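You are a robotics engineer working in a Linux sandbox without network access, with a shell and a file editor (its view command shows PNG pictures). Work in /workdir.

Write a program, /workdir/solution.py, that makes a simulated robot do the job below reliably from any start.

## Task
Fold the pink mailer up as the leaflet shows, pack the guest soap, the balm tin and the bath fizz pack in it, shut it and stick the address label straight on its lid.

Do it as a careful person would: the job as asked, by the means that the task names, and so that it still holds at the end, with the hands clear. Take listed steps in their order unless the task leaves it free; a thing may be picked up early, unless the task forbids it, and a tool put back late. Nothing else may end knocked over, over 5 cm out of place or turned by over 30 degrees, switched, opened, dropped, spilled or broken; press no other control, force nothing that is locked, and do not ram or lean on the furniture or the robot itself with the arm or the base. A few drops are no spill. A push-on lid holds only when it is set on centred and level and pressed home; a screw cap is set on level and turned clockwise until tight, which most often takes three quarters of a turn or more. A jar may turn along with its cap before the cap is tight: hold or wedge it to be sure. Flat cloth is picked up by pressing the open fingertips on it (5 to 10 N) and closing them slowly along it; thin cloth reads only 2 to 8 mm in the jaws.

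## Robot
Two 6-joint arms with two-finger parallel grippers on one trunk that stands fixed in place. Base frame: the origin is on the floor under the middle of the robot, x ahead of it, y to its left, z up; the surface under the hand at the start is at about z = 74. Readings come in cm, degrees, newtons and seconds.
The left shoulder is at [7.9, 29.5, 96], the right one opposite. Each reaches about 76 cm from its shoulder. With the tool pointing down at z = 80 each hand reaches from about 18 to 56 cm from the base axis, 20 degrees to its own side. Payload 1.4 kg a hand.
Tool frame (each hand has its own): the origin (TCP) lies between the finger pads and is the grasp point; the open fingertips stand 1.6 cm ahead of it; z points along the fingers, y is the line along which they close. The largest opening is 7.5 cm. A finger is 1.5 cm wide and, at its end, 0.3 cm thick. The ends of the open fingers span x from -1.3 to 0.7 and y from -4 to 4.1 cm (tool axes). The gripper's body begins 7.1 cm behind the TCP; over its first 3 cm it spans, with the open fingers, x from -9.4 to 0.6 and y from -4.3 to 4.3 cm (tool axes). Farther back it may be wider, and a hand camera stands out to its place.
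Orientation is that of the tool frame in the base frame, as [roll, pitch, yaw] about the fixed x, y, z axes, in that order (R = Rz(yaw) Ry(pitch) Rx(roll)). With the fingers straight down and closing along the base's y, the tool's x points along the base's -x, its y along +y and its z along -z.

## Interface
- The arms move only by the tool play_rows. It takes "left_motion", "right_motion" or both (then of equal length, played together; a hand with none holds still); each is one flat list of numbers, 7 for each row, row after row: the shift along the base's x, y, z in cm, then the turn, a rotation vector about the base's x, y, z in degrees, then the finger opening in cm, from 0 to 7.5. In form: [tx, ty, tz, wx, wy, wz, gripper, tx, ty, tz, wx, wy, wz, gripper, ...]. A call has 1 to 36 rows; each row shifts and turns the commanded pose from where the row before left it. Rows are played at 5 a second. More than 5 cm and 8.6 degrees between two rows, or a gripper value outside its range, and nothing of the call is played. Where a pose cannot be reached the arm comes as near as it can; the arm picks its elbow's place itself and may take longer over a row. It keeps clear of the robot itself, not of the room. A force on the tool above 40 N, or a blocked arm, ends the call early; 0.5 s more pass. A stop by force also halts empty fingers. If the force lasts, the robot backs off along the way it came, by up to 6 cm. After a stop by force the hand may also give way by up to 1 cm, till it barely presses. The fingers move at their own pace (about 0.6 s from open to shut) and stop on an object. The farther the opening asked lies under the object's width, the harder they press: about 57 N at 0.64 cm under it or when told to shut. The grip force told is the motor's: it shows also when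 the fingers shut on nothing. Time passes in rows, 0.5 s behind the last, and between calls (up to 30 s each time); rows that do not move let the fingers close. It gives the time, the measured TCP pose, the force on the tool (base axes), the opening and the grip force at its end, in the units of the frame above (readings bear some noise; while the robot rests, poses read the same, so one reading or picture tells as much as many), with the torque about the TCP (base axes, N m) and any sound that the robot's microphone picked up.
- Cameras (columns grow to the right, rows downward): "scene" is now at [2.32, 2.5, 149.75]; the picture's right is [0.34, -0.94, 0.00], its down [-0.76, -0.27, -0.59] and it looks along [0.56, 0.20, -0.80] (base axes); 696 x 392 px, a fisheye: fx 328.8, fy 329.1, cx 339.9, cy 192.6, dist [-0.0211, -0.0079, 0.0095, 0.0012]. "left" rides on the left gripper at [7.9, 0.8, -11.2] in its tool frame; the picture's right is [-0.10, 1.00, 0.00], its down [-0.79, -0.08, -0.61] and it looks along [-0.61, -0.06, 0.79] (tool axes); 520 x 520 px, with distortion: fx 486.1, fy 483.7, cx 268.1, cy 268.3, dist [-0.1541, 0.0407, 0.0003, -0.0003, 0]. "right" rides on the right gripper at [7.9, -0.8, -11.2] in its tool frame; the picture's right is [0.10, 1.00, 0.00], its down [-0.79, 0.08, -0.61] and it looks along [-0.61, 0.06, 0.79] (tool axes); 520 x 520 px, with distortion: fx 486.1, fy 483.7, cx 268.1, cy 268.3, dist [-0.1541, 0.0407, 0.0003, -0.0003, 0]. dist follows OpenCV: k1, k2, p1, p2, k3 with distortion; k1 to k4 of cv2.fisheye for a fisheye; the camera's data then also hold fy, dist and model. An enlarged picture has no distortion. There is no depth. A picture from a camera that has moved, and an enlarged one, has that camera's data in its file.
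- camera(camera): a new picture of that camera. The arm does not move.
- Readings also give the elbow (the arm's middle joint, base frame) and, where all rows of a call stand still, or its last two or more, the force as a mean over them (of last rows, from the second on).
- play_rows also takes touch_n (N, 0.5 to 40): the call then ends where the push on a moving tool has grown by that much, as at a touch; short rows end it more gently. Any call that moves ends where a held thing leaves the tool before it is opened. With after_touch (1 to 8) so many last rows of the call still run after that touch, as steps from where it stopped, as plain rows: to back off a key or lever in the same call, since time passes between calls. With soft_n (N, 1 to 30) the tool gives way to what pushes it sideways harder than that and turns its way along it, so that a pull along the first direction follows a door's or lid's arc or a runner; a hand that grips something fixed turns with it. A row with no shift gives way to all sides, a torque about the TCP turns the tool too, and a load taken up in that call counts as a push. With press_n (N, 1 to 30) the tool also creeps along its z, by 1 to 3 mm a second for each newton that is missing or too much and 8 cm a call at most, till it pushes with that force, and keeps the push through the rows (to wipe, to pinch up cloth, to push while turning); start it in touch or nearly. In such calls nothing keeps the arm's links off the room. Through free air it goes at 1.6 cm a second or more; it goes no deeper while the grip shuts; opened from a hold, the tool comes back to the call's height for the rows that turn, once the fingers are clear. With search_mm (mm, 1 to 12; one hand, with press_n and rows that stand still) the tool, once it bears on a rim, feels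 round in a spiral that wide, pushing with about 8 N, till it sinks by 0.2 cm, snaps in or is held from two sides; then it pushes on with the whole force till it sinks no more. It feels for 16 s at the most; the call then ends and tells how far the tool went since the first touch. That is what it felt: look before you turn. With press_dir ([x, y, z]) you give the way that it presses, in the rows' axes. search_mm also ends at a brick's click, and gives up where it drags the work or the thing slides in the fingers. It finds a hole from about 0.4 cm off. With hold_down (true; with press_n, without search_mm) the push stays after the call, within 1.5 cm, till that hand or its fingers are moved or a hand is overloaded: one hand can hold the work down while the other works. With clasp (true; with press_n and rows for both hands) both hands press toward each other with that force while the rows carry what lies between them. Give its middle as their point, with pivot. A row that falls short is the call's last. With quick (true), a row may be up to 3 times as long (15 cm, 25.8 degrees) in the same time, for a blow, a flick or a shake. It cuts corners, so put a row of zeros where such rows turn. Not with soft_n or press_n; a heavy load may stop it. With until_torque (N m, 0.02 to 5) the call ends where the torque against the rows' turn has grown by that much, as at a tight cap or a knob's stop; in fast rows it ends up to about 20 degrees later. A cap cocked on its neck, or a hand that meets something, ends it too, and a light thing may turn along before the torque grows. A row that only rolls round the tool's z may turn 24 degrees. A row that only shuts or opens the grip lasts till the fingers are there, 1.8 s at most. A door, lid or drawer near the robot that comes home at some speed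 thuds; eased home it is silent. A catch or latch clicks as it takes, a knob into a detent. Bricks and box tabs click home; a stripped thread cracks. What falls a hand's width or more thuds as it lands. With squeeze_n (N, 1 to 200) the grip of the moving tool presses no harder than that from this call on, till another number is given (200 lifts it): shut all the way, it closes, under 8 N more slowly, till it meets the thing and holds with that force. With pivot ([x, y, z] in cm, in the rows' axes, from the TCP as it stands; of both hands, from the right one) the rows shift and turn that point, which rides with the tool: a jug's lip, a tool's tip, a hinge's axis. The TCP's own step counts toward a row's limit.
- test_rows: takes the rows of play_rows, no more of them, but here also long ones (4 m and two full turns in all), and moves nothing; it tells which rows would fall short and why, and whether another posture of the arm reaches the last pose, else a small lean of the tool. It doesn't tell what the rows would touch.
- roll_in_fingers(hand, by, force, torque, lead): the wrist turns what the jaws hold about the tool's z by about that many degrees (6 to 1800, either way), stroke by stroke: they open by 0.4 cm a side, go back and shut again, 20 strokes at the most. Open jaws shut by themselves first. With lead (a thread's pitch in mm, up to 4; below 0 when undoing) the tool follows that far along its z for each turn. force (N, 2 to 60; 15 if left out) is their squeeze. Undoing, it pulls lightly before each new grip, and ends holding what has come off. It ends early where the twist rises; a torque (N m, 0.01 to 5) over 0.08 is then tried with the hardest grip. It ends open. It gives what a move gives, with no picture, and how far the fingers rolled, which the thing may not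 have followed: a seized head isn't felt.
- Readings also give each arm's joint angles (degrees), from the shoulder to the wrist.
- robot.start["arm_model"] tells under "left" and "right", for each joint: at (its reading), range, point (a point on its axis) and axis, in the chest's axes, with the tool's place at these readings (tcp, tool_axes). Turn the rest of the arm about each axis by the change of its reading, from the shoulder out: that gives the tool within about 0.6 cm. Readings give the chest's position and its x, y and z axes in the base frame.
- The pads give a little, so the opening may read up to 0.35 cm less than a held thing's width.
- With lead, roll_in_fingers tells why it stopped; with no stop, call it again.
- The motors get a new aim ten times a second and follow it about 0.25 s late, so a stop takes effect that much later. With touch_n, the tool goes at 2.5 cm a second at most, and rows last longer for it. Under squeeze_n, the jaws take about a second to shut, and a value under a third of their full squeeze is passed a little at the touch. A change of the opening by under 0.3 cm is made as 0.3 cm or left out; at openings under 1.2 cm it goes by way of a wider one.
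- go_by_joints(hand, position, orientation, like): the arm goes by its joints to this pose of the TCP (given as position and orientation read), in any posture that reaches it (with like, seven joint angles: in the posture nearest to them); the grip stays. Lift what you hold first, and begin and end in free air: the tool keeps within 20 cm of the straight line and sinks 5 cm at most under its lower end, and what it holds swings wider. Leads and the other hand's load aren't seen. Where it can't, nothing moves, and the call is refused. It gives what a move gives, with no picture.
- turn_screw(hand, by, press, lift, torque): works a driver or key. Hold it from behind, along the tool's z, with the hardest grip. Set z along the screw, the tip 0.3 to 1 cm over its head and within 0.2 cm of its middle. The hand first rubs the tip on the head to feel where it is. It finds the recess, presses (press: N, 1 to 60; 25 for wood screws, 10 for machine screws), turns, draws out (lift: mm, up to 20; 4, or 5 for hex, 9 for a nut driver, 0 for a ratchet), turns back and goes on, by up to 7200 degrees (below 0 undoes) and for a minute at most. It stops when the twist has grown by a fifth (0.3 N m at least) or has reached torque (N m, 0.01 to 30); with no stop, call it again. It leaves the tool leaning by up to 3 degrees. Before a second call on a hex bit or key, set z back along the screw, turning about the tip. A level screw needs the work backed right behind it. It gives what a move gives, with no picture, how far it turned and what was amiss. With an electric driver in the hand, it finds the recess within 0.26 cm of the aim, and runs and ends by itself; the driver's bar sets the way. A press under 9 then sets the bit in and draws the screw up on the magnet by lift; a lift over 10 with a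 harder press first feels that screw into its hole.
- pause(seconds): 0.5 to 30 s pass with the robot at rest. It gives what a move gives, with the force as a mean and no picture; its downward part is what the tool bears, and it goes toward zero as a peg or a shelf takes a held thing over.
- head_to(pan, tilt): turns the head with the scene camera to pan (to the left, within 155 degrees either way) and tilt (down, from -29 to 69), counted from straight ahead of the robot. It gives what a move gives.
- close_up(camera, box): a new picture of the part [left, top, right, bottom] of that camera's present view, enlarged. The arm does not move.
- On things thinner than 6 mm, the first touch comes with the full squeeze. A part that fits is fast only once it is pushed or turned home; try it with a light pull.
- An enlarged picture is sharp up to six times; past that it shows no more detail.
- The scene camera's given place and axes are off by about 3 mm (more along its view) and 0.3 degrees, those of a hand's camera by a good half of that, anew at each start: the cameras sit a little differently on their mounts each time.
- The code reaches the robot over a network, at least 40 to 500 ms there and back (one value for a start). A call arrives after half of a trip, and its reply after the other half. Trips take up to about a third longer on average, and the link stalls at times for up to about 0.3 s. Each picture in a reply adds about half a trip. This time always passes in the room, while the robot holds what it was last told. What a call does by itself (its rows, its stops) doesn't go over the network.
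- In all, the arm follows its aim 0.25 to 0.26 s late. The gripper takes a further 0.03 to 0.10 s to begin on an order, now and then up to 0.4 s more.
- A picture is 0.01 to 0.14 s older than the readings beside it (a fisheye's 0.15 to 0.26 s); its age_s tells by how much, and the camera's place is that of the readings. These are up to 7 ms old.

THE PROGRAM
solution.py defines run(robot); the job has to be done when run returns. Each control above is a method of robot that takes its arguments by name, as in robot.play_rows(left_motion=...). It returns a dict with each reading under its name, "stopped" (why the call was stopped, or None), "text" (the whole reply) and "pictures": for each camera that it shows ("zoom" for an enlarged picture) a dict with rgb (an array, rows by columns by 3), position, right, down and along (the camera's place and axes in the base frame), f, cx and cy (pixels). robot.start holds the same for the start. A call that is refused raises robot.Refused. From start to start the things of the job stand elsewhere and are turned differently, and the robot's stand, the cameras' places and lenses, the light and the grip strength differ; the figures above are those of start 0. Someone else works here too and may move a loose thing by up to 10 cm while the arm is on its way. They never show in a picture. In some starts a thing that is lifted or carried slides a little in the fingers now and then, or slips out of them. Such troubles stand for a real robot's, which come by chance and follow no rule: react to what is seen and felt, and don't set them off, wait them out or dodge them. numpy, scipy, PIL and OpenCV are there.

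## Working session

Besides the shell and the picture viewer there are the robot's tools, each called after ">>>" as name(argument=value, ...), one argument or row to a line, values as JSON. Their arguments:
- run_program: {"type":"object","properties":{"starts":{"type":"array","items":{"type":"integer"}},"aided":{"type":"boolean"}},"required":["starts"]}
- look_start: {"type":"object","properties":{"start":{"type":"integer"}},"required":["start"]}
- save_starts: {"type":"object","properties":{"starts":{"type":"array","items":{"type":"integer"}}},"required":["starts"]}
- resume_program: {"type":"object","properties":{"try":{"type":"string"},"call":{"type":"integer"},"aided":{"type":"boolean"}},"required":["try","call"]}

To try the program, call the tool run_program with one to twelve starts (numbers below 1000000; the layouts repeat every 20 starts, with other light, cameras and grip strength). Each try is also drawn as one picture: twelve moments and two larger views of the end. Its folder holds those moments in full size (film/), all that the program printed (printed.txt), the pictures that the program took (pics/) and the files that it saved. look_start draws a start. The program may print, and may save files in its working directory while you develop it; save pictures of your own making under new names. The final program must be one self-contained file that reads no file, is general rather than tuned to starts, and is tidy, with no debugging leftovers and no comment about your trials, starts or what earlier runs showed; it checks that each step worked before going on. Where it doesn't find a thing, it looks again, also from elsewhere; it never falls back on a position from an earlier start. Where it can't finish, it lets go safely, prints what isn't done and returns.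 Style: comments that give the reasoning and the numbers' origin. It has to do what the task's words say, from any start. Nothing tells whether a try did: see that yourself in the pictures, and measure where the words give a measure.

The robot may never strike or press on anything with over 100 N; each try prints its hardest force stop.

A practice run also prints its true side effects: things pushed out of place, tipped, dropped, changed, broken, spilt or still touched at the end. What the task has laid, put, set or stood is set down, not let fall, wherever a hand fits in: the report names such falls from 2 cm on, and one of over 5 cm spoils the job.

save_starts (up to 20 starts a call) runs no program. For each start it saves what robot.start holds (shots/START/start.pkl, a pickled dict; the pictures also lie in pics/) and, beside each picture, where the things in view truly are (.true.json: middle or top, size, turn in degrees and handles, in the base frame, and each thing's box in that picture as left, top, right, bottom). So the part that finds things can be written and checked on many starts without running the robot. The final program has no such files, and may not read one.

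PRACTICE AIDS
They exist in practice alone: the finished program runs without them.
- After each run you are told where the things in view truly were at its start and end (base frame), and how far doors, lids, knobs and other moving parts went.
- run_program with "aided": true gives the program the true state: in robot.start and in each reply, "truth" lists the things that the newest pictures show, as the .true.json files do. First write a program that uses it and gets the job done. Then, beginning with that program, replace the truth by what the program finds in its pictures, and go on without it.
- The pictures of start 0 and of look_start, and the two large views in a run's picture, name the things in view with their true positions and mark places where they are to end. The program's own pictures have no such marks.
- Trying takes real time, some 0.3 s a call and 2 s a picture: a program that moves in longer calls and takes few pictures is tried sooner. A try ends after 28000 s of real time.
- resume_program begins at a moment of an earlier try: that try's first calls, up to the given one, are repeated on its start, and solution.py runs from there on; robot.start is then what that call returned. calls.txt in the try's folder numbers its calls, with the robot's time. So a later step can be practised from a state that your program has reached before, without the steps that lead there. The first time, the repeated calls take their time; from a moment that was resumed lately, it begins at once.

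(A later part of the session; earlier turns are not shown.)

```bash
cd /workdir && cat dev/d_move.py && cat dev/z_dev.py
```

```text
TIP = np.array([0, 0, 1.6])
OPEN = 7.5
STIFFNESS = np.radians([80, 80, 80, 10, 10, 10])


class Push:
    def __init__(self, force=(0, 0, 0), point=TIP):
        self.force = np.r_[force, np.subtract(point, TIP)]


class Pace:
    def __init__(self, speed, swing=False):
        self.speed, self.swing = speed, swing


TRAVEL, BRISK, STEADY, SLOW = Pace(22, swing=True), Pace(12), Pace(6), Pace(3)


class Failed(Exception):
    pass


def tool(p, R, point=TIP):
    """The TCP pose that puts a point of the tool at p."""
    return pose(R, np.asarray(p, float) - R @ point)


def sag(q):
    upper, fore, hand = np.radians([90 - q[1], q[1] + q[2] - 90 - FORE_BEND, q[1] + q[2] + q[3] - 90])
    wrist = 1.5 * np.cos(hand)
    elbow = wrist + 4.8 * np.cos(fore)
    return np.array([0, elbow + 8.2 * np.cos(upper), elbow, wrist, 0, 0])


class Arm:
    def __init__(self, hand, reply):
        self.hand = hand
        self.sent = read_pose(hand, reply)
        self.q = ik(hand, self.sent)[0]
        self.grip = OPEN
        self.offset, self.give, self.mount = np.zeros(6), np.zeros(6), np.eye(4)
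        self.way = np.zeros(6)
        self.friction = np.array([0.35, 1.5, 1.0, 1.0, 0.9, 0.65])
        self.bias = np.array([0, -0.3, 0.1, -0.2, 0, 0])
        self.lash = np.full(6, 0.15)
        self.push = Push().force
        self.note(reply)

    def note(self, reply):
        self.read = read_pose(self.hand, reply)
        self.q_read = ik(self.hand, self.read)[0]
        self.width, self.force = reply[self.hand + "_width"], np.array(reply[self.hand + "_wrist_force"])

    def error(self, q):
        return self.offset + self.give * sag(q) - self.lash * self.way

    @property
    def goal(self):
        return fk(self.hand, self.q)

    @property
    def now(self):
        return fk(self.hand, self.q_read + self.error(self.q_read))

    def load(self):
        """The force that the fingertip exerts, from how far the joints lag behind their aim."""
        lag = ik(self.hand, self.sent)[0] - self.q_read - self.bias - self.friction * self.way
        J = jacobian(self.hand, self.q_read, TIP + self.push[3:])[:3].T
        return np.linalg.lstsq(J / (STIFFNESS * self.friction)[:, None], lag / self.friction, rcond=None)[0]

    def command(self, q):
        self.way = 0.5 * self.way if self.push[2] < -5 and np.allclose(q, self.q) else np.clip(self.way + (q - self.q) / 0.15, -1, 1)
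        spring = jacobian(self.hand, q, TIP + self.push[3:])[:3].T @ self.push[:3] / STIFFNESS
        self.q = q
        aimed = np.clip(q - self.error(q) + self.bias + self.friction * self.way + spring, LOW + 0.3, HIGH - 0.3)
        return fk(self.hand, aimed)


class Rig:
    def __init__(self, robot):
        self.robot = robot
        self.arm = {hand: Arm(hand, robot.start) for hand in HANDS}
        self.table = 74.0
        self.scene_mount = np.eye(4)
        self.heard = []

    def call(self, name, **arguments):
        reply = getattr(self.robot, name)(**arguments)
        if "left_position" in reply:
            for arm in self.arm.values():
                arm.note(reply)
        return reply

    def sampled(self, hand, path, speed, swing):
        """Joint angles, opening and push, one for each row, along a path. Its items are poses, openings, pushes
        and paces; those in one tuple are reached together."""
        arm = self.arm[hand]
        q, grip, push, out = arm.q, arm.grip, arm.push, []
        for item in path:
            end, width, force, n = q, grip, push, 0
            for goal in item if isinstance(item, tuple) else [item]:
                if isinstance(goal, Pace):
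                    speed, swing = goal.speed, goal.swing
                elif isinstance(goal, Push):
                    force = goal.force
                    n = max(n, 1, np.linalg.norm((force - push)[:3]) / 6)
                elif np.isscalar(goal):
                    width, n = goal, max(n, 1)
                else:
                    end, margin = ik(hand, goal)
                    if margin < 0:
                        raise Failed(f"the {hand} hand cannot reach {goal[:3, 3].round(1)} {end.round()}")
            a, b = fk(hand, q) @ pose(p=TIP), fk(hand, end) @ pose(p=TIP)
            n = int(np.ceil(max(n, np.linalg.norm(b[:3, 3] - a[:3, 3]) / speed * 5, abs(end - q).max() / min(7, speed * 1.2)) - 1e-6))
            for t in np.arange(1, n + 1) / max(n, 1):
                step = q + t * (end - q)
                T = blend(a, b, t)
                if swing:
                    T[:3, :3] = fk(hand, step)[:3, :3]
                straight, margin = ik(hand, T @ pose(p=-TIP))
                usable = end is not q and margin > 0 and abs(straight - step).max() < 45
                out.append((straight if usable else step, grip + t * (width - grip), push + t * (force - push)))
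            q, grip, push = end, width, force
        return out

    def move(self, paths, speed=6.0, swing=False, rest=1, **options):
        """Play paths ({hand: poses and openings}) together; speed is that of the fingertips in cm/s."""
        steps = {hand: self.sampled(hand, path, speed, swing) for hand, path in paths.items()}
        rows = {hand: [] for hand in steps}
        for k in range(max(map(len, steps.values())) + rest):
            aims = {}
            for hand, step in steps.items():
                arm = self.arm[hand]
                q, arm.grip, arm.push = step[min(k, len(step) - 1)]
                aims[hand] = arm.sent, arm.command(q)
            self.dev_check(aims)  #dev
            delta = {h: np.r_[b[:3, 3] - a[:3, 3], rotvec(b[:3, :3] @ a[:3, :3].T)] for h, (a, b) in aims.items()}
            parts = 1 + int(max(max(np.linalg.norm(d[:3]) / 4.9, np.linalg.norm(d[3:]) / 8.5) for d in delta.values()))
            for hand, d in delta.items():
                self.arm[hand].sent = aims[hand][1]
                rows[hand] += [[*(d / parts), self.arm[hand].grip]] * parts
        count = len(next(iter(rows.values())))
        for chunk in np.array_split(np.arange(count), -(-count // 36)):
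            reply = self.call("play_rows", **{hand + "_motion": [float(v) for k in chunk for v in rows[hand][k]] for hand in rows}, **options)
            if reply["stopped"] or "out of reach" in reply["text"]:
                raise Failed("a move was stopped: " + str(reply["stopped"]))

    def go(self, hand, *path, **how):
        self.move({hand: path}, **how)

    def zoom(self, middle, radius):
        """An enlarged scene picture of a ball of that radius."""
        spokes = np.array([self.scene.T[:3, k] * s for k in (0, 1) for s in (1, -1)])
        px = self.scene.project(np.asarray(middle) + radius * spokes)
        size = np.array(self.scene.rgb.shape[1::-1])
        box = np.r_[np.clip(px.min(0), 0, size - 20), np.clip(px.max(0), 20, size)]
        view = View(self.call("close_up", camera="scene", box=[int(b) for b in box])["pictures"]["zoom"])
        view.T = view.T @ self.scene_mount
        return view

    def overview(self, pan=0, tilt=58):
        self.call("head_to", pan=pan, tilt=tilt)
        self.call("pause", seconds=0.5)
        self.scene = View(self.call("camera", camera="scene")["pictures"]["scene"])
        self.scene.T = self.scene.T @ self.scene_mount
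        return self.scene

    def hand_view(self, hand):
        arm = self.arm[hand]
        view = View(self.call("camera", camera=hand)["pictures"][hand])
        view.on_tool = inv(arm.read) @ view.T
        view.T = arm.now @ view.on_tool @ arm.mount
        return view

    def park(self, *hands):
        self.move({hand: [pose(aim(SIDE[hand] * 40, 0), (25, SIDE[hand] * 46, 98))] for hand in hands}, speed=20, swing=True)

    def calibrate(self):
        self.park(*HANDS)
        for pan, tilt in ((0, 58), (15, 50), (-15, 50), (0, 66)):
            blank = search_blank(self.overview(pan, tilt), self.table)
            if blank is not None:
                break
        else:
            raise Failed("the mailer was not found")
        view = self.zoom(apply(blank, (6, 0, 0)), 24)
        above = Sighting(view, inv(view.T) @ blank, (25, 12, 6, 4, 3))
        sights = []
        for hand, arm in self.arm.items():
            s, lags = SIDE[hand], []
            middle = apply(blank, (3, 0, 0))
            bearing = np.degrees(np.arctan2(middle[1] - 30 * s, middle[0] - 6))
            for turn, tilt, roll, distance in ((0, 20, 85, 32), (-50, 35, 100, 26), (-30, 12, 20, 31), (0, 5, -10, 26), (40, 30, -110, 31), (-40, 30, -50, 27)):
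                R = aim(bearing + s * turn, tilt, s * roll)
                T = tool(middle, R, np.array([7.9, 0, -11.2]) + distance * np.array([-0.61, 0, 0.79]))
                T[2, 3] = max(T[2, 3], self.table + 11)
                T[0, 3] = max(T[0, 3], 33)
                while ik(hand, T)[1] < 6 and ik(hand, T)[0][2] < 70:
                    T[:3, 3] -= rot(Z, bearing) @ X
                if ik(hand, T)[1] < 3:
                    continue
                self.go(hand, T, speed=20, swing=True, rest=3)
                view = self.hand_view(hand)
                sight = Sighting(view, inv(view.T) @ blank, (60, 40, 25, 15, 8, 5, 4))
                lags.append((arm.way, ik(hand, arm.sent)[0] - arm.q_read))
                print(hand, sight.good, len(sight.points), arm.q.round())  #dev
                if sight.good:
                    sights.append((hand, arm.q_read, arm.way, view.on_tool, sight))
                    blank = self.adjust(blank, above, sights)
            way, lag = np.array(lags).transpose(1, 2, 0)
            for j in range(6):
                A = np.r_[np.c_[np.ones(way.shape[1]), way[j]], np.eye(2)]
                arm.bias[j], arm.friction[j] = np.linalg.lstsq(A, np.r_[lag[j], arm.bias[j], arm.friction[j]], rcond=None)[0]
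            self.park(hand)
        self.box = blank

    def adjust(self, blank, above, sights):
        def weights(sight, floor):
            return np.linalg.cholesky(np.linalg.inv(4 * np.linalg.inv(sight.information) + np.diag(np.square(floor)))).T

        def apart(A, B):
            D = inv(A) @ B
            return np.r_[D[:3, 3], rotvec(D[:3, :3])]

        own = {"left": slice(10, 28), "right": slice(28, 46)}
        per_arm = [1, 1, 1.5, 2, 2, 4] + [0.15, 0.15, 0.2, 0.2, 0.2, 0.2] + [1e-3, 0.04, 0.08, 0.4, 1e-3, 1e-3]
        spread = np.array([3, 3, 0.15, 5] + [0.3, 0.3, 0.5, 0.3, 0.3, 0.3] + 2 * per_arm)
        W = [weights(s[-1], [0.1] * 3 + [0.2] * 3) for s in sights]
        W_above = weights(above, [0.01] * 6)

        def placed(x):
            return level(blank[0, 3] + x[0], blank[1, 3] + x[1], 74 + x[2], yaw_of(blank) + x[3])

        def misfit(x):
            B = placed(x)
            out = [x / spread, W_above @ apart(above.blank, inv(above.view.T @ nudge(x[4:10])) @ B)]
            for (hand, q, way, on_tool, sight), w in zip(sights, W):
                y = x[own[hand]]
                camera = fk(hand, q + y[:6] + y[12:] * sag(q) - self.arm[hand].lash * way) @ on_tool @ nudge(y[6:12])
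                out.append(w @ apart(sight.blank, inv(camera) @ B))
            return np.concatenate(out)

        fit = least_squares(misfit, np.zeros(46), x_scale=spread, loss="soft_l1", f_scale=2, ftol=1e-4)
        x = fit.x
        for hand, arm in self.arm.items():
            y = x[own[hand]]
            arm.offset, arm.mount, arm.give = y[:6], nudge(y[6:12]), y[12:]
        self.table, self.scene_mount = 74 + x[2], nudge(x[4:10])
        self.dev_fit = x, fit.fun[46:].std()  #dev
        return placed(x)


import pickle, os, time, json
np.set_printoptions(precision=2, suppress=True, linewidth=220)
_print = print
def print(*a):
    with open('log.txt', 'a') as f: _print(*a, file=f)
SHORT = {'front wall': 'F', 'back wall': 'B', 'lid': 'Lid', 'left outer wall': 'Lo', 'left wall top': 'Lt', 'left inner wall': 'Li', 'right outer wall': 'Ro', 'right wall top': 'Rt', 'right inner wall': 'Ri',
         'left front ear': 'LFe', 'left back ear': 'LBe', 'right front ear': 'RFe', 'right back ear': 'RBe', 'left lid wing': 'Lw', 'right lid wing': 'Rw'}
KNOWN = ('time', 'left_', 'right_', 'chest', 'head', 'right joints', 'left joints', 'taken')
class Dev(Job):
    ncall = 0; truth = {}; verbose = False; t = 0
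    def call(self, name, **kw):
        r = Job.call(self, name, **kw)
        self.last = {k: v for k, v in r.items() if 'gripper' in k}; self.ncall += 1; self.t = r.get('time', self.t)
        if r.get('truth'): self.truth = self.truth | {t['name']: t | {'at': self.ncall} for t in r['truth']}
        extra = [l for l in r['text'].split('\n') if not l.startswith(KNOWN) and 'of its own' not in l]
        if extra: print('   !!', self.ncall, extra)
        if name in ('close_up', 'camera'):
            with open('truths.jsonl', 'a') as f: f.write(json.dumps([self.ncall, sorted(os.listdir('pics'))[-1], r.get('truth')]) + '\n')
        if self.verbose and name == 'play_rows': self.show([h for h in HANDS if h + '_motion' in kw])
        return r
    worst = {}
    def dev_check(self, hands):
        P = {h: arm_parts(h, a.q, a.grip) for h, a in self.arm.items()}
        def note(k, g):
            if g.min() < self.worst.get(k, (99,))[0]: self.worst[k] = (round(float(g.min()), 1), [int(i) for i in np.unravel_index(g.argmin(), g.shape)], self.ncall + 1)
        note('hands', gaps(P['left'], P['right']))
        C = {h: arm_parts(h, ik(h, hands[h][1] if h in hands else a.sent)[0], a.grip) for h, a in self.arm.items()}
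        note('cmd hands', gaps(C['left'], C['right']))
        for h in hands:
            q = self.arm[h].q
            note('cmd trunk', gaps(C[h], [TRUNK])[:, 0])
            note('trunk', gaps(P[h], [TRUNK])[:, 0]); note('table', np.array([p[:, 2].min() - 74 + 9 * (k < 4) for k, p in enumerate(P[h])]))
            note('joint', np.minimum(q - LOW, HIGH - q))
    def show(self, hands=(), tag=''):
        s = f'{self.ncall} {tag}'
        for h in hands:
            a = self.arm[h]; Bi = inv(self.box)
            P = TIP + a.push[3:]; p = apply(Bi @ a.now, P)
            s += f' {h[0]}{p.round(1)} e{(p - apply(Bi @ a.goal, P)).round(1)} f{(self.box[:3, :3].T @ a.load()).round(1)} w{a.width:.1f}/{self.last[h + "_gripper_force"]:.0f}'
        m = self.truth.get('pink mailer')
        if m: s += f" box{apply(inv(self.box), m['centre']).round(1)} {m['yaw'] + 90 - yaw_of(self.box):.0f}/{m['tilt']}"
        s += ' ' + ' '.join(f"{SHORT.get(n[12:], n[12:])}{'=' if t.get('at') == self.ncall else '~'}{t['now']:.0f}" for n, t in sorted(self.truth.items()) if abs(t.get('now', 0)) > 2.5)
        print(' '.join(s.split()))
    def true_box(self):
        m = self.truth['pink mailer']; return level(*m['centre'][:2], self.table, m['yaw'] + 90)
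    def look(self, *a, **k):
        self.snap('look')
        if not hasattr(self, 'fix'):
            T = self.true_box(); self.fix = np.r_[self.box[:2, 3] - T[:2, 3], 0]
        self.box = pose(p=self.fix) @ self.true_box()
        for n, t in self.truth.items():
            n = n[12:].replace(' wall', '').replace('lid wing', 'wing').replace(' flap', '')
            if n in PANELS and 'now' in t: self.angles[n] = t['now']
    def snap(self, tag='', radius=19):
        self.zoom(apply(self.box, (2, 0, 4)), radius); self.show(tag='snap ' + tag + ' ' + sorted(os.listdir('pics'))[-1][:3])
    def save(self, tag):
        pickle.dump({k: v for k, v in self.__dict__.items() if k not in ('robot', 'arm', 'scene')} | {'_arm': {h: a.__dict__ for h, a in self.arm.items()}, '_scene': self.scene.__dict__}, open(f'ck_{tag}.pkl', 'wb'))
        print(f'== {tag} done: call {self.ncall} t {self.t}'); self.worst.clear()
    def load(self, f):
        d = pickle.load(open(f, 'rb'))
        for h, a in d.pop('_arm').items(): self.arm[h].__dict__.update(a); self.arm[h].push = np.r_[self.arm[h].push, 0, 0, 0][:6]
        self.scene = View.__new__(View); self.scene.__dict__.update(d.pop('_scene'))
        self.__dict__.update(d)

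def run(robot):
    j = Dev(robot)
    if RESUME: j.load('/workdir/runs/' + RESUME)
    try:
        for st in STAGES:
            name, *args = st.split(':')
            globals()[name](j, *args) if name.startswith('x_') else getattr(j, name)(*args)
            j.save(st.replace(':', '_'))
    except Exception:
        import traceback; print(traceback.format_exc()[-250:])
        j.snap('fail')
```

>>> resume_program(
  try="042_start11",
  call=54,
  aided=true,
)

```text
start 11: the program ran to its end; ended at 181 s after 19 calls; force stops 0; side effects: none; picture: runs/043_start11/film.png
truly, at the start (base frame, cm): pink mailer middle [33.3, 1.5, 74.1], turned -95.0 degrees; guest soap middle [45.3, 34.4, 75.9], turned -127.0 degrees; pink mailer inside top [33.7, 1.5, 74.3], turned -95.0 degrees; balm tin middle [51.6, 29.7, 75.8], turned -127.0 degrees; bath fizz pack middle [57.8, 25.0, 76.0], turned -127.0 degrees; address label middle [50.7, -42.9, 81.5], turned -78.0 degrees; pink mailer right outer wall middle [32.3, -9.9, 74.1], turned to -0.0 degrees (shut 90.0, open 0.0); pink mailer right wall top middle [32.1, -12.9, 74.1], turned to 0.0 degrees (shut 90.0, open 0.0); pink mailer right inner wall middle [31.8, -15.8, 74.1], turned to 0.0 degrees (shut 90.0, open 0.0); pink mailer right front ear middle [24.2, -8.7, 74.1], turned to -0.0 degrees (shut 90.0, open 0.0); pink mailer right back ear middle [40.5, -10.1, 74.1], turned to 0.0 degrees (shut 90.0, open 0.0); pink mailer front wall middle [25.1, 2.3, 74.1], turned to -0.0 degrees (shut 90.0, open 0.0); pink mailer back wall middle [41.6, 0.8, 74.1], turned to -0.0 degrees (shut 90.0, open 0.0); pink mailer right lid wing middle [49.0, -9.5, 74.1], turned to 0.0 degrees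 (shut 90.0, open 0.0); pink mailer lid middle [49.7, 0.1, 74.1], turned to -0.0 degrees (shut 90.0, open 0.0); pink mailer left outer wall middle [34.3, 13.0, 74.1], turned to -0.0 degrees (shut 90.0, open 0.0)
truly, at the end (base frame, cm): pink mailer middle [33.4, 0.2, 74.2], turned -94.0 degrees; guest soap middle [45.3, 34.4, 75.9], turned -127.0 degrees; pink mailer inside top [33.8, 0.2, 74.3], turned -94.0 degrees; balm tin middle [51.6, 29.7, 75.8], turned -127.0 degrees; bath fizz pack middle [57.8, 25.0, 76.0], turned -127.0 degrees; address label middle [50.7, -42.9, 81.5], turned -78.0 degrees; pink mailer left back ear middle [41.2, 8.2, 77.3], turned to 89.1 degrees (shut 90.0, open 0.0); pink mailer left outer wall middle [34.2, 11.7, 74.2], turned to 0.1 degrees (shut 90.0, open 0.0); pink mailer back wall middle [41.6, -0.4, 75.0], turned to 18.9 degrees (shut 90.0, open 0.0); pink mailer left wall top middle [34.4, 14.6, 74.2], turned to 0.0 degrees (shut 90.0, open 0.0); pink mailer lid middle [49.3, -0.9, 77.6], turned to -0.4 degrees (shut 90.0, open 0.0); pink mailer left inner wall middle [34.6, 17.6, 74.2], turned to 0.0 degrees (shut 90.0, open 0.0); pink mailer left front ear middle [26.0, 11.7, 74.2], turned to 0.0 degrees (shut 90.0, open 0.0); pink mailer tuck flap middle [56.6, -1.4, 80.1], turned to 0.0 degrees (shut 90.0, open 0.0); pink mailer front wall middle [25.2, 0.7, 74.2], turned to 0.0 degrees (shut 90.0, open 0.0); pink mailer right back ear middle [40.7, -11.3, 75.0], turned to 0.0 degrees (shut 90.0, open 0.0)
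truly, parts that move: pink mailer right outer wall turns from 90 (shut) to 0 (open) degrees: -0 at the start, -0 to -0 on the way, 0 at the end; pink mailer right wall top turns from 90 (shut) to 0 (open) degrees: 0 at the start, 0 to 0 on the way, -0 at the end; pink mailer right inner wall turns from 90 (shut) to 0 (open) degrees: 0 at the start, 0 to 0 on the way, -0 at the end; pink mailer right front ear turns from 90 (shut) to 0 (open) degrees: -0 at the start, -0 to -0 on the way, 0 at the end; pink mailer right back ear turns from 90 (shut) to 0 (open) degrees: 0 at the start, 0 to 0.6 on the way, 0 at the end; pink mailer front wall turns from 90 (shut) to 0 (open) degrees: -0 at the start, -0 to -0 on the way, 0 at the end; pink mailer back wall turns from 90 (shut) to 0 (open) degrees: -0 at the start, -0.2 to 49.7 on the way, 18.9 at the end; pink mailer right lid wing turns from 90 (shut) to 0 (open) degrees: 0 at the start, 0 to 0 on the way, 0 at the end
```

```bash
cd /workdir && ./L 4 2 500 60; cat dev/b_model.py dev/a_kin.py dev/b_shape.py dry.py dev/exp.py
```

```text
runs/043_start11
55 l[1. 7.2 0.1] e[-0.5 0.2 -0.2] f[ 0.9 -0.8 -14.4] w0.0/42 box[ 0.6 -0.4 0.1] 0/0 LBe=92
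56 r[ 7.9 -13.4 0.2] e[-0.1 0.1 0.2] f[ 0.4 0. -6.5] w6.2/0 box[ 0.6 -0.4 0.1] 0/0 LBe=92
57 r[ 8. -13.5 0.2] e[-0. -0. 0.2] f[ 0.4 2.1 -4.8] w4.2/0 box[ 0.6 -0.3 0.1] 1/0 LBe=92
58 r[ 8.1 -9.7 4.5] e[ 0.1 0.6 -0.3] f[-0.1 0.4 -1.5] w4.1/0 box[ 0.6 -0.3 0.1] 1/0 LBe=92
59 r[ 8.1 -8.9 6.4] e[-0.2 0.2 -0. ] f[ 0.4 -0.5 0.5] w4.1/0 box[ 0.6 -0.3 0.1] 1/0 LBe=92
60 r[ 8. -11. 3.2] e[-0. -0. -0.2] f[-0.4 0.4 -0.2] w2.6/0 box[ 0.6 -0.3 0.1] 1/0 LBe=92
61 r[ 8.3 -7.8 3.9] e[0.3 0.6 0.3] f[-0.1 0. 0.3] w2.6/0 box[ 0.6 -0.3 0.1] 1/0 LBe=92
62 r[ 7.8 -5.5 2.9] e[-0.2 -0. -0.1] f[-0. -0.2 0.6] w2.6/0 box[ 0.6 -0.3 0.1] 1/0 LBe=92
63 r[ 7.7 -5. 0.5] e[-0.3 -0.5 -0.2] f[0.1 0.3 0.2] w2.6/0 box[ 0.6 -0.3 0.1] 1/0 LBe=92
64 r[ 7.8 -4.9 0.5] e[-0.2 -0.4 -0. ] f[ 0.2 0.6 -0.6] w2.6/0 box[ 0.6 -0.3 0.1] 1/0 LBe=92
65 r[ 8.3 -7. 9.1] e[ 0. 0.2 -0.1] f[ 0.3 -0.5 1.6] w2.6/0 box[ 0.6 -0.3 0.1] 1/0 LBe=92
66 l[1.9 8.8 9.3] e[ 0.4 -0.2 0.3] f[ 0.1 -0.4 -2.2] w0.0/42 box[ 0.6 -0.3 0.2] 1/0 LBe=92
67 l[-10.9 44.1 22.6] e[0.2 0. 0.1] f[-0.2 0.2 -2. ] w0.0/42 r[ -3.1 -47.5 22.2] e[-0.1 0. -0.2] f[0.2 0. 1.5] w2.6/0 box[ 0.6 -0.3 0.2] 1/0 LBe~92
68 snap look 095 box[ 0.6 -0.3 0.2] 1/0 LBe~92
== fold_back_ear_right done: call 68 t 167.5
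69 l[7.3 8.5 3.4] e[ 0.6 -0. 0.3] f[-1.1 -0.1 -1.2] w0.2/55 box[-0. -0.6 0.4] 0/1 LBe=89
70 l[13.1 8.5 4.2] e[ 0.8 -0.6 1.5] f[ 1.1 -0.1 -2. ] w0.2/55 box[ 8.9 -0.6 0.2] 1/0 B=50 LBe=88
71 l[8.1 8.3 3.8] e[ 0.8 -0.3 0.5] f[-0.5 0.2 -1.3] w0.2/55 box[ 1.4 -0.8 0.8] 0/6 B=19 LBe=89
   !! 72 ["left hand out of reach, approached as far as the arm can: row 1 (row 1: the arm can't take that pose from this posture; short by 0.0 cm and 3.0 degrees)"]
72 l[8.1 8.2 3.8] e[ 0.4 -0.4 0.3] f[-28.2 15. 60.9] w1.6/0 box[ 1.2 -0.8 0.2] 0/0 B=19 LBe=89
"solution.py", line 480, in go
    self.move({hand: path}, **how)
    ~~~~~~~~~^^^^^^^^^^^^^^^^^^^^^
  File "solution.py", line 477, in move
    raise Failed("a move was stopped: " + str(reply["stopped"]))
<run_path>.Failed: a move was stopped: None

73 snap fail 101 box[ 1.2 -0.8 0.2] 0/0 B=19 LBe=89


CARD = 0.26


def _mirrored(half):
    return half + [(u, -v) for u, v in reversed(half)]


def _panels():
    notch = [(-11.05 + 1.1 * np.cos(a), 1.1 * np.sin(a)) for a in np.radians([90, 65, 40, 15])]
    ear = [(5.95, 8.48), (5.95, 13.45), (6.3, 13.8), (9.2, 13.8), (10.6, 11.4), (10.8, 8.48)]
    P = {
        "base": (None, (0, 0), None, _mirrored([(5.65, 8.83), (-5.65, 8.83)])),
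        "front": ("base", (-5.65, 0), Y, _mirrored([(-5.65, 8.6), (-11.05, 8.6)] + notch)),
        "back": ("base", (5.65, 0), -Y, _mirrored([(5.65, 8.6), (11.0, 8.6)])),
        "lid": ("back", (10.96, 0), -Y, _mirrored([(10.96, 7.83), (22.1, 7.83)])),
        "tuck": ("lid", (21.96, 0), -Y, _mirrored([(21.96, 7.35), (24.9, 7.35), (25.9, 7.05), (26.65, 6.3), (26.95, 5.3)])),
    }
    for hand, s in SIDE.items():
        def side(points, su=1):
            return [(su * u, s * v) for u, v in points]
        P[hand + " outer"] = ("base", (0, s * 8.83), s * X, side([(5.78, 8.83), (5.78, 14.24), (-5.78, 14.24), (-5.78, 8.83)]))
        P[hand + " top"] = (hand + " outer", (0, s * 14.12), s * X, side([(5.38, 14.12), (5.38, 14.82), (-5.38, 14.82), (-5.38, 14.12)]))
        P[hand + " inner"] = (hand + " top", (0, s * 14.82), s * X, side([(5.38, 14.82), (5.15, 20.02), (-5.15, 20.02), (-5.38, 14.82)]))
        P[hand + " front ear"] = ("front", (0, s * 8.48), s * X, side(ear, -1))
        P[hand + " back ear"] = ("back", (0, s * 8.48), s * X, side(ear))
        P[hand + " wing"] = ("lid", (0, s * 7.7), s * X, side(
            [(11.25, 7.7), (11.45, 8.7), (12.3, 9.85), (13.9, 11.1), (16.0, 12.2), (19.95, 12.2), (21.45, 7.7)]))
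    return P


PANELS = _panels()


def panel_poses(angles):
    out = {}
    for name, (parent, pivot, axis, _) in PANELS.items():
        out[name] = pose(p=(0, 0, CARD / 2)) if parent is None else out[parent] @ about((*pivot, 0), axis, angles.get(name, 0))
    return out


class View:
    def __init__(self, pic):
        self.rgb = np.asarray(pic["rgb"], np.float32)
        axes = np.c_[pic["right"], pic["down"], pic["along"]]
        self.T = pose(Rot.from_matrix(axes).as_matrix(), pic["position"])
        self.f, self.c = np.array([pic["f"], pic.get("fy", pic["f"])]), np.array([pic["cx"], pic["cy"]])
        self.model, self.k = pic.get("model"), pic.get("dist")

    def pixels(self, cam):
        """Pixels of points given in the camera's own frame."""
        xy = cam[..., :2] / np.maximum(cam[..., 2:], 1e-3)
        r2 = (xy ** 2).sum(-1, keepdims=True) + 1e-12
        if self.model == "fisheye":
            t = np.arctan(np.sqrt(r2))
            xy = xy * t * np.polyval([*self.k[3::-1], 1], t * t) / np.sqrt(r2)
        elif self.model:
            r2 = np.minimum(r2, 1.5)
            xy = xy * (1 + self.k[0] * r2 + self.k[1] * r2 ** 2 + self.k[4] * r2 ** 3)
        return xy * self.f + self.c

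    def project(self, pts):
        return self.pixels(apply(inv(self.T), pts))

    def inside(self, px, margin=2):
        h, w = self.rgb.shape[:2]
        return (px[..., 0] >= margin) & (px[..., 0] < w - 1 - margin) & (px[..., 1] >= margin) & (px[..., 1] < h - 1 - margin)

    def sample(self, px, image=None):
        px = np.asarray(px, np.float32)
        return cv2.remap(self.rgb if image is None else image, px[..., 0], px[..., 1], cv2.INTER_LINEAR)
import numpy as np
import cv2
from scipy.spatial.transform import Rotation as Rot
from scipy.optimize import least_squares

HANDS = ("left", "right")
SIDE = {"left": 1, "right": -1}
OTHER = {"left": "right", "right": "left"}
X, Y, Z = np.eye(3)


def unit(v):
    v = np.asarray(v, float)
    return v / np.linalg.norm(v)


def rot(axis, deg):
    return cv2.Rodrigues(unit(axis) * np.radians(deg))[0]


def rotvec(R):
    """Rotation vector of R in degrees."""
    return Rot.from_matrix(R).as_rotvec(degrees=True)


def from_rotvec(w):
    return cv2.Rodrigues(np.radians(np.asarray(w, float)))[0]


def pose(R=None, p=(0, 0, 0)):
    T = np.eye(4)
    if R is not None:
        T[:3, :3] = R
    T[:3, 3] = p
    return T


def inv(T):
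    return pose(T[:3, :3].T, -T[:3, :3].T @ T[:3, 3])


def apply(T, pts):
    return np.asarray(pts, float) @ T[:3, :3].T + T[:3, 3]


def about(point, axis, deg):
    R = rot(axis, deg)
    return pose(R, np.asarray(point) - R @ point)


UPPER, FORE, FORE_BEND, WRIST = 26.4, np.hypot(24.5, 6.0), np.degrees(np.arctan2(6.0, 24.5)), 7.4
TOOL_HOME = np.array([[0., 0, 1], [0, 1, 0], [-1, 0, 0]])
TCP_FROM_WRIST = np.array([4.4, 0, 16.63])
LOW = np.array([-140., -88, 2, -88, -88, -118])
HIGH = np.array([140., 118, 175, 88, 88, 118])


def links(hand, q):
    """Frames at the shoulder, elbow, wrist pitch, wrist centre and TCP."""
    T1 = pose(rot(Z, q[0]), (6, 30 * SIDE[hand], 96)) @ pose(rot(Y, q[1]), (2, 0, 0))
    T2 = T1 @ pose(rot(Y, q[2] - 90), (0, 0, UPPER))
    T3 = T2 @ pose(rot(Y, q[3]), (24.5, 0, 6))
    T4 = T3 @ pose(rot(Z, q[4]) @ rot(X, q[5]) @ TOOL_HOME, (WRIST, 0, 0))
    return T1, T2, T3, T4, T4 @ pose(p=TCP_FROM_WRIST)


def fk(hand, q):
    return links(hand, q)[-1]


def ik(hand, T):
    """Joint angles for a TCP pose and the margin (degrees) to the nearest limit; below 0 it is out of reach."""
    R = T[:3, :3]
    w = T[:3, 3] - R @ TCP_FROM_WRIST - (6, 30 * SIDE[hand], 96)
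    q1 = np.degrees(np.arctan2(w[1], w[0]))
    M = rot(Z, -q1) @ R @ TOOL_HOME.T
    pitch = np.arctan2(-M[2, 0], M[0, 0])
    if pitch < -np.pi / 2:
        pitch += 2 * np.pi
    q5 = np.degrees(np.arcsin(np.clip(M[1, 0], -1, 1)))
    q6 = np.degrees(np.arctan2(-M[1, 2], M[1, 1]))
    r, h = np.hypot(w[0], w[1]) - 2 - WRIST * np.cos(pitch), w[2] + WRIST * np.sin(pitch)
    d = np.hypot(r, h)
    bend = np.degrees(np.arccos(np.clip((d * d - UPPER ** 2 - FORE ** 2) / (2 * UPPER * FORE), -1, 1)))
    q2 = np.degrees(np.arctan2(r, h) - np.arccos(np.clip((d * d + UPPER ** 2 - FORE ** 2) / (2 * UPPER * d), -1, 1)))
    q3 = bend + FORE_BEND
    q = np.array([q1, q2, q3, np.degrees(pitch) - q2 - q3 + 90, q5, q6])
    return q, min((q - LOW).min(), (HIGH - q).min(), 5 * (UPPER + FORE - 0.5 - d))


def read_joints(hand, reply):
    a, s = reply[hand + "_joint angles"], SIDE[hand]
    return np.array([-s * a[0], a[1], a[3], a[4], s * (a[5] - 90), -s * a[6]])


def read_pose(hand, reply):
    return pose(Rot.from_euler("xyz", reply[hand + "_orientation"], degrees=True).as_matrix(), reply[hand + "_position"])


def blend(A, B, t):
    return pose(from_rotvec(t * rotvec(B[:3, :3] @ A[:3, :3].T)) @ A[:3, :3], (1 - t) * A[:3, 3] + t * B[:3, 3])


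def aim(heading, tilt, roll=0):
    """Tool axes: the fingers point down, leaning by tilt toward heading; at roll 0 the camera is on the near side."""
    return rot(Z, heading) @ rot(Y, -tilt) @ rot(Z, roll) @ np.diag([-1., 1, -1])


def jacobian(hand, q, point):
    """Shift (m) of a point of the tool and the tool's turn, for each radian of each joint."""
    T1, T2, T3, T4, T = links(hand, q)
    axes = [Z, T1[:3, 1], T2[:3, 1], T3[:3, 1], T3[:3, 2], T4[:3, 2]]
    origins = [np.array([6, 30 * SIDE[hand], 96])] + [F[:3, 3] for F in (T1, T2, T3, T4, T4)]
    return np.array([np.r_[np.cross(a, apply(T, point) - o) / 100, a] for a, o in zip(axes, origins)]).T


def block(xs, ys, zs):
    return np.array([(x, y, z) for x in xs for y in ys for z in zs], float)


def drum(a, b, radius):
    axis = unit(np.subtract(b, a))
    spoke = radius * unit(np.cross(axis, (0.1, 0.2, 0.3)))
    return np.array([end + rot(axis, deg) @ spoke for end in np.array([a, b]) for deg in range(0, 360, 45)])


FINGER = [np.r_[block((-0.6, 0.6), (0, 0.3), [1.6]), block((-2.9, 0.6), (0, 0.7), [-0.9])],
          np.r_[block((-2.9, 0.6), (0, 0.7), [-0.9]), block((-6.3, 0.6), (0, 2.3), [-4.5])],
          np.r_[block((-6.3, 0.6), (0, 2.3), [-4.5]), block((-10.3, 0.6), (0, 2.3), (-5.8, -8.2))]]
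PALM = [block((-10.2, 0.6), (-4.4, 4.4), (-7.1, -9.3)), block((-10, -7), (-1.5, 1.5), (-9, -12)), drum((-4.4, 0, -9.3), (-4.4, 0, -19), 3.2),
        block((7.3, 10.2), (-2, 2), (-10.6, -13.8)), drum((8.5, 0, -13), (-1.5, 0, -12), 0.8)]
WRIST_PARTS = [block((4.4, 10.4), (-3, 3), (3, 9.0)), drum((0, -3.6, 0), (0, 3.6, 0), 3.6), block((0, 7.4), (-2.5, 2.5), (0, 6))]
FOREARM = [drum((4, 0, 6), (24.5, 0, 6), 3.2), block((-4, 8), (-4, 4), (-4, 9))]


def arm_parts(hand, q, width):
    """The arm as convex bodies (their corners in the base frame): the two fingertips first."""
    _, elbow, pitch, _, tcp = links(hand, q)
    fingers = [(part + (0, width / 2, 0)) * (1, s, 1) for part in FINGER for s in (1, -1)]
    return [apply(T, part) for T, parts in ((tcp, fingers + PALM), (pitch, WRIST_PARTS), (elbow, FOREARM)) for part in parts]


def _directions(n=700):
    z, turn = np.linspace(-1, 1, n), np.arange(n) * np.pi * (3 - np.sqrt(5))
    return np.r_[np.c_[np.sqrt(1 - z * z) * np.cos(turn), np.sqrt(1 - z * z) * np.sin(turn), z], np.eye(3), -np.eye(3)].T


DIRECTIONS = _directions()


def gaps(these, those):
    """The least gap between each pair of convex bodies: the widest slab that fits between them."""
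    high = np.array([(body @ DIRECTIONS).max(0) for body in these], np.float32)
    low = np.array([(body @ DIRECTIONS).min(0) for body in those], np.float32)
    return (low - high[:, None]).max(-1)


def panel_bodies(box, angles):
    return {name: apply(box @ T, [(u, v, z) for u, v in PANELS[name][3] for z in (-CARD / 2, CARD / 2)]) for name, T in panel_poses(angles).items()}


TRUNK = block((-10, 15.5), (-36, 36), (60, 85))
"""dry.py "stages" [x y yaw ...] : reach and clearances without the simulator"""
import sys,glob
src=''.join(open(f).read() for f in sorted(glob.glob('/workdir/dev/[a-z]_*.py'))+['/workdir/dev/exp.py'])
exec(src)
print=_print
class R0: start=pickle.load(open('/workdir/shots/5/start.pkl','rb'))
class Dry(Dev):
    dry=True
    def call(self,name,**kw):
        self.ncall+=1
        if name=='play_rows': self.t+=.7+len(kw.get('left_motion',kw.get('right_motion')))/35
        for a in self.arm.values(): a.q_read=a.q; a.width=6.7 if a.grip==0 and a.push[2]<-10 else a.grip
        return {'stopped':None,'text':''}
    def snap(self,*a,**k): pass
    def look(self,*a,**k): self.angles['back']=90
    def show(self,*a,**k): pass
def dry(stages,x,y,yaw,quiet=False):
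    j=Dry(R0); j.park(*HANDS); j.box=level(x,y,74,yaw); j.worst.clear(); out=[]
    for st in stages.split():
        name,*args=st.split(':')
        try: globals()[name](j,*args) if name.startswith('x_') else getattr(j,name)(*args)
        except Failed as e: out.append(f'{st} FAILED {e}'); break
        out.append(f'{st} t={j.t:.0f} '+' '.join(f'{k}={v[0]}{v[1]}@{v[2]}' for k,v in j.worst.items() if v[0]<{'joint':10,'cmd hands':2,'hands':2.5,'table':2}.get(k,4.5))); j.worst.clear()
    print((x,y,yaw),'\n   '.join(out))
if __name__=='__main__':
    a=[float(v) for v in sys.argv[2:]] or [40.2,-1,3]
    for k in range(0,len(a),3): dry(sys.argv[1],*a[k:k+3])
def x_v(j): j.verbose=True
def x_q(j): j.verbose=False
def x_drag(j,x=35,y=0):
    if not hasattr(j,'fix'): j.look()
    j.drag(level(float(x),float(y),j.table,0))
def x_peek(j,hand='right',u=3,v=8,z=3,head=80,tilt=30,dist=28):
    R=aim(float(head),float(tilt),0)
    j.go(hand,TRAVEL,tool(apply(j.box,(float(u),float(v),float(z))),R,np.array([7.9,0,-11.2])+float(dist)*np.array([-.61,0,.79])),rest=2)
    j.call('camera',camera=hand)
def x_cam(j,hand): j.call('camera',camera=hand)
```

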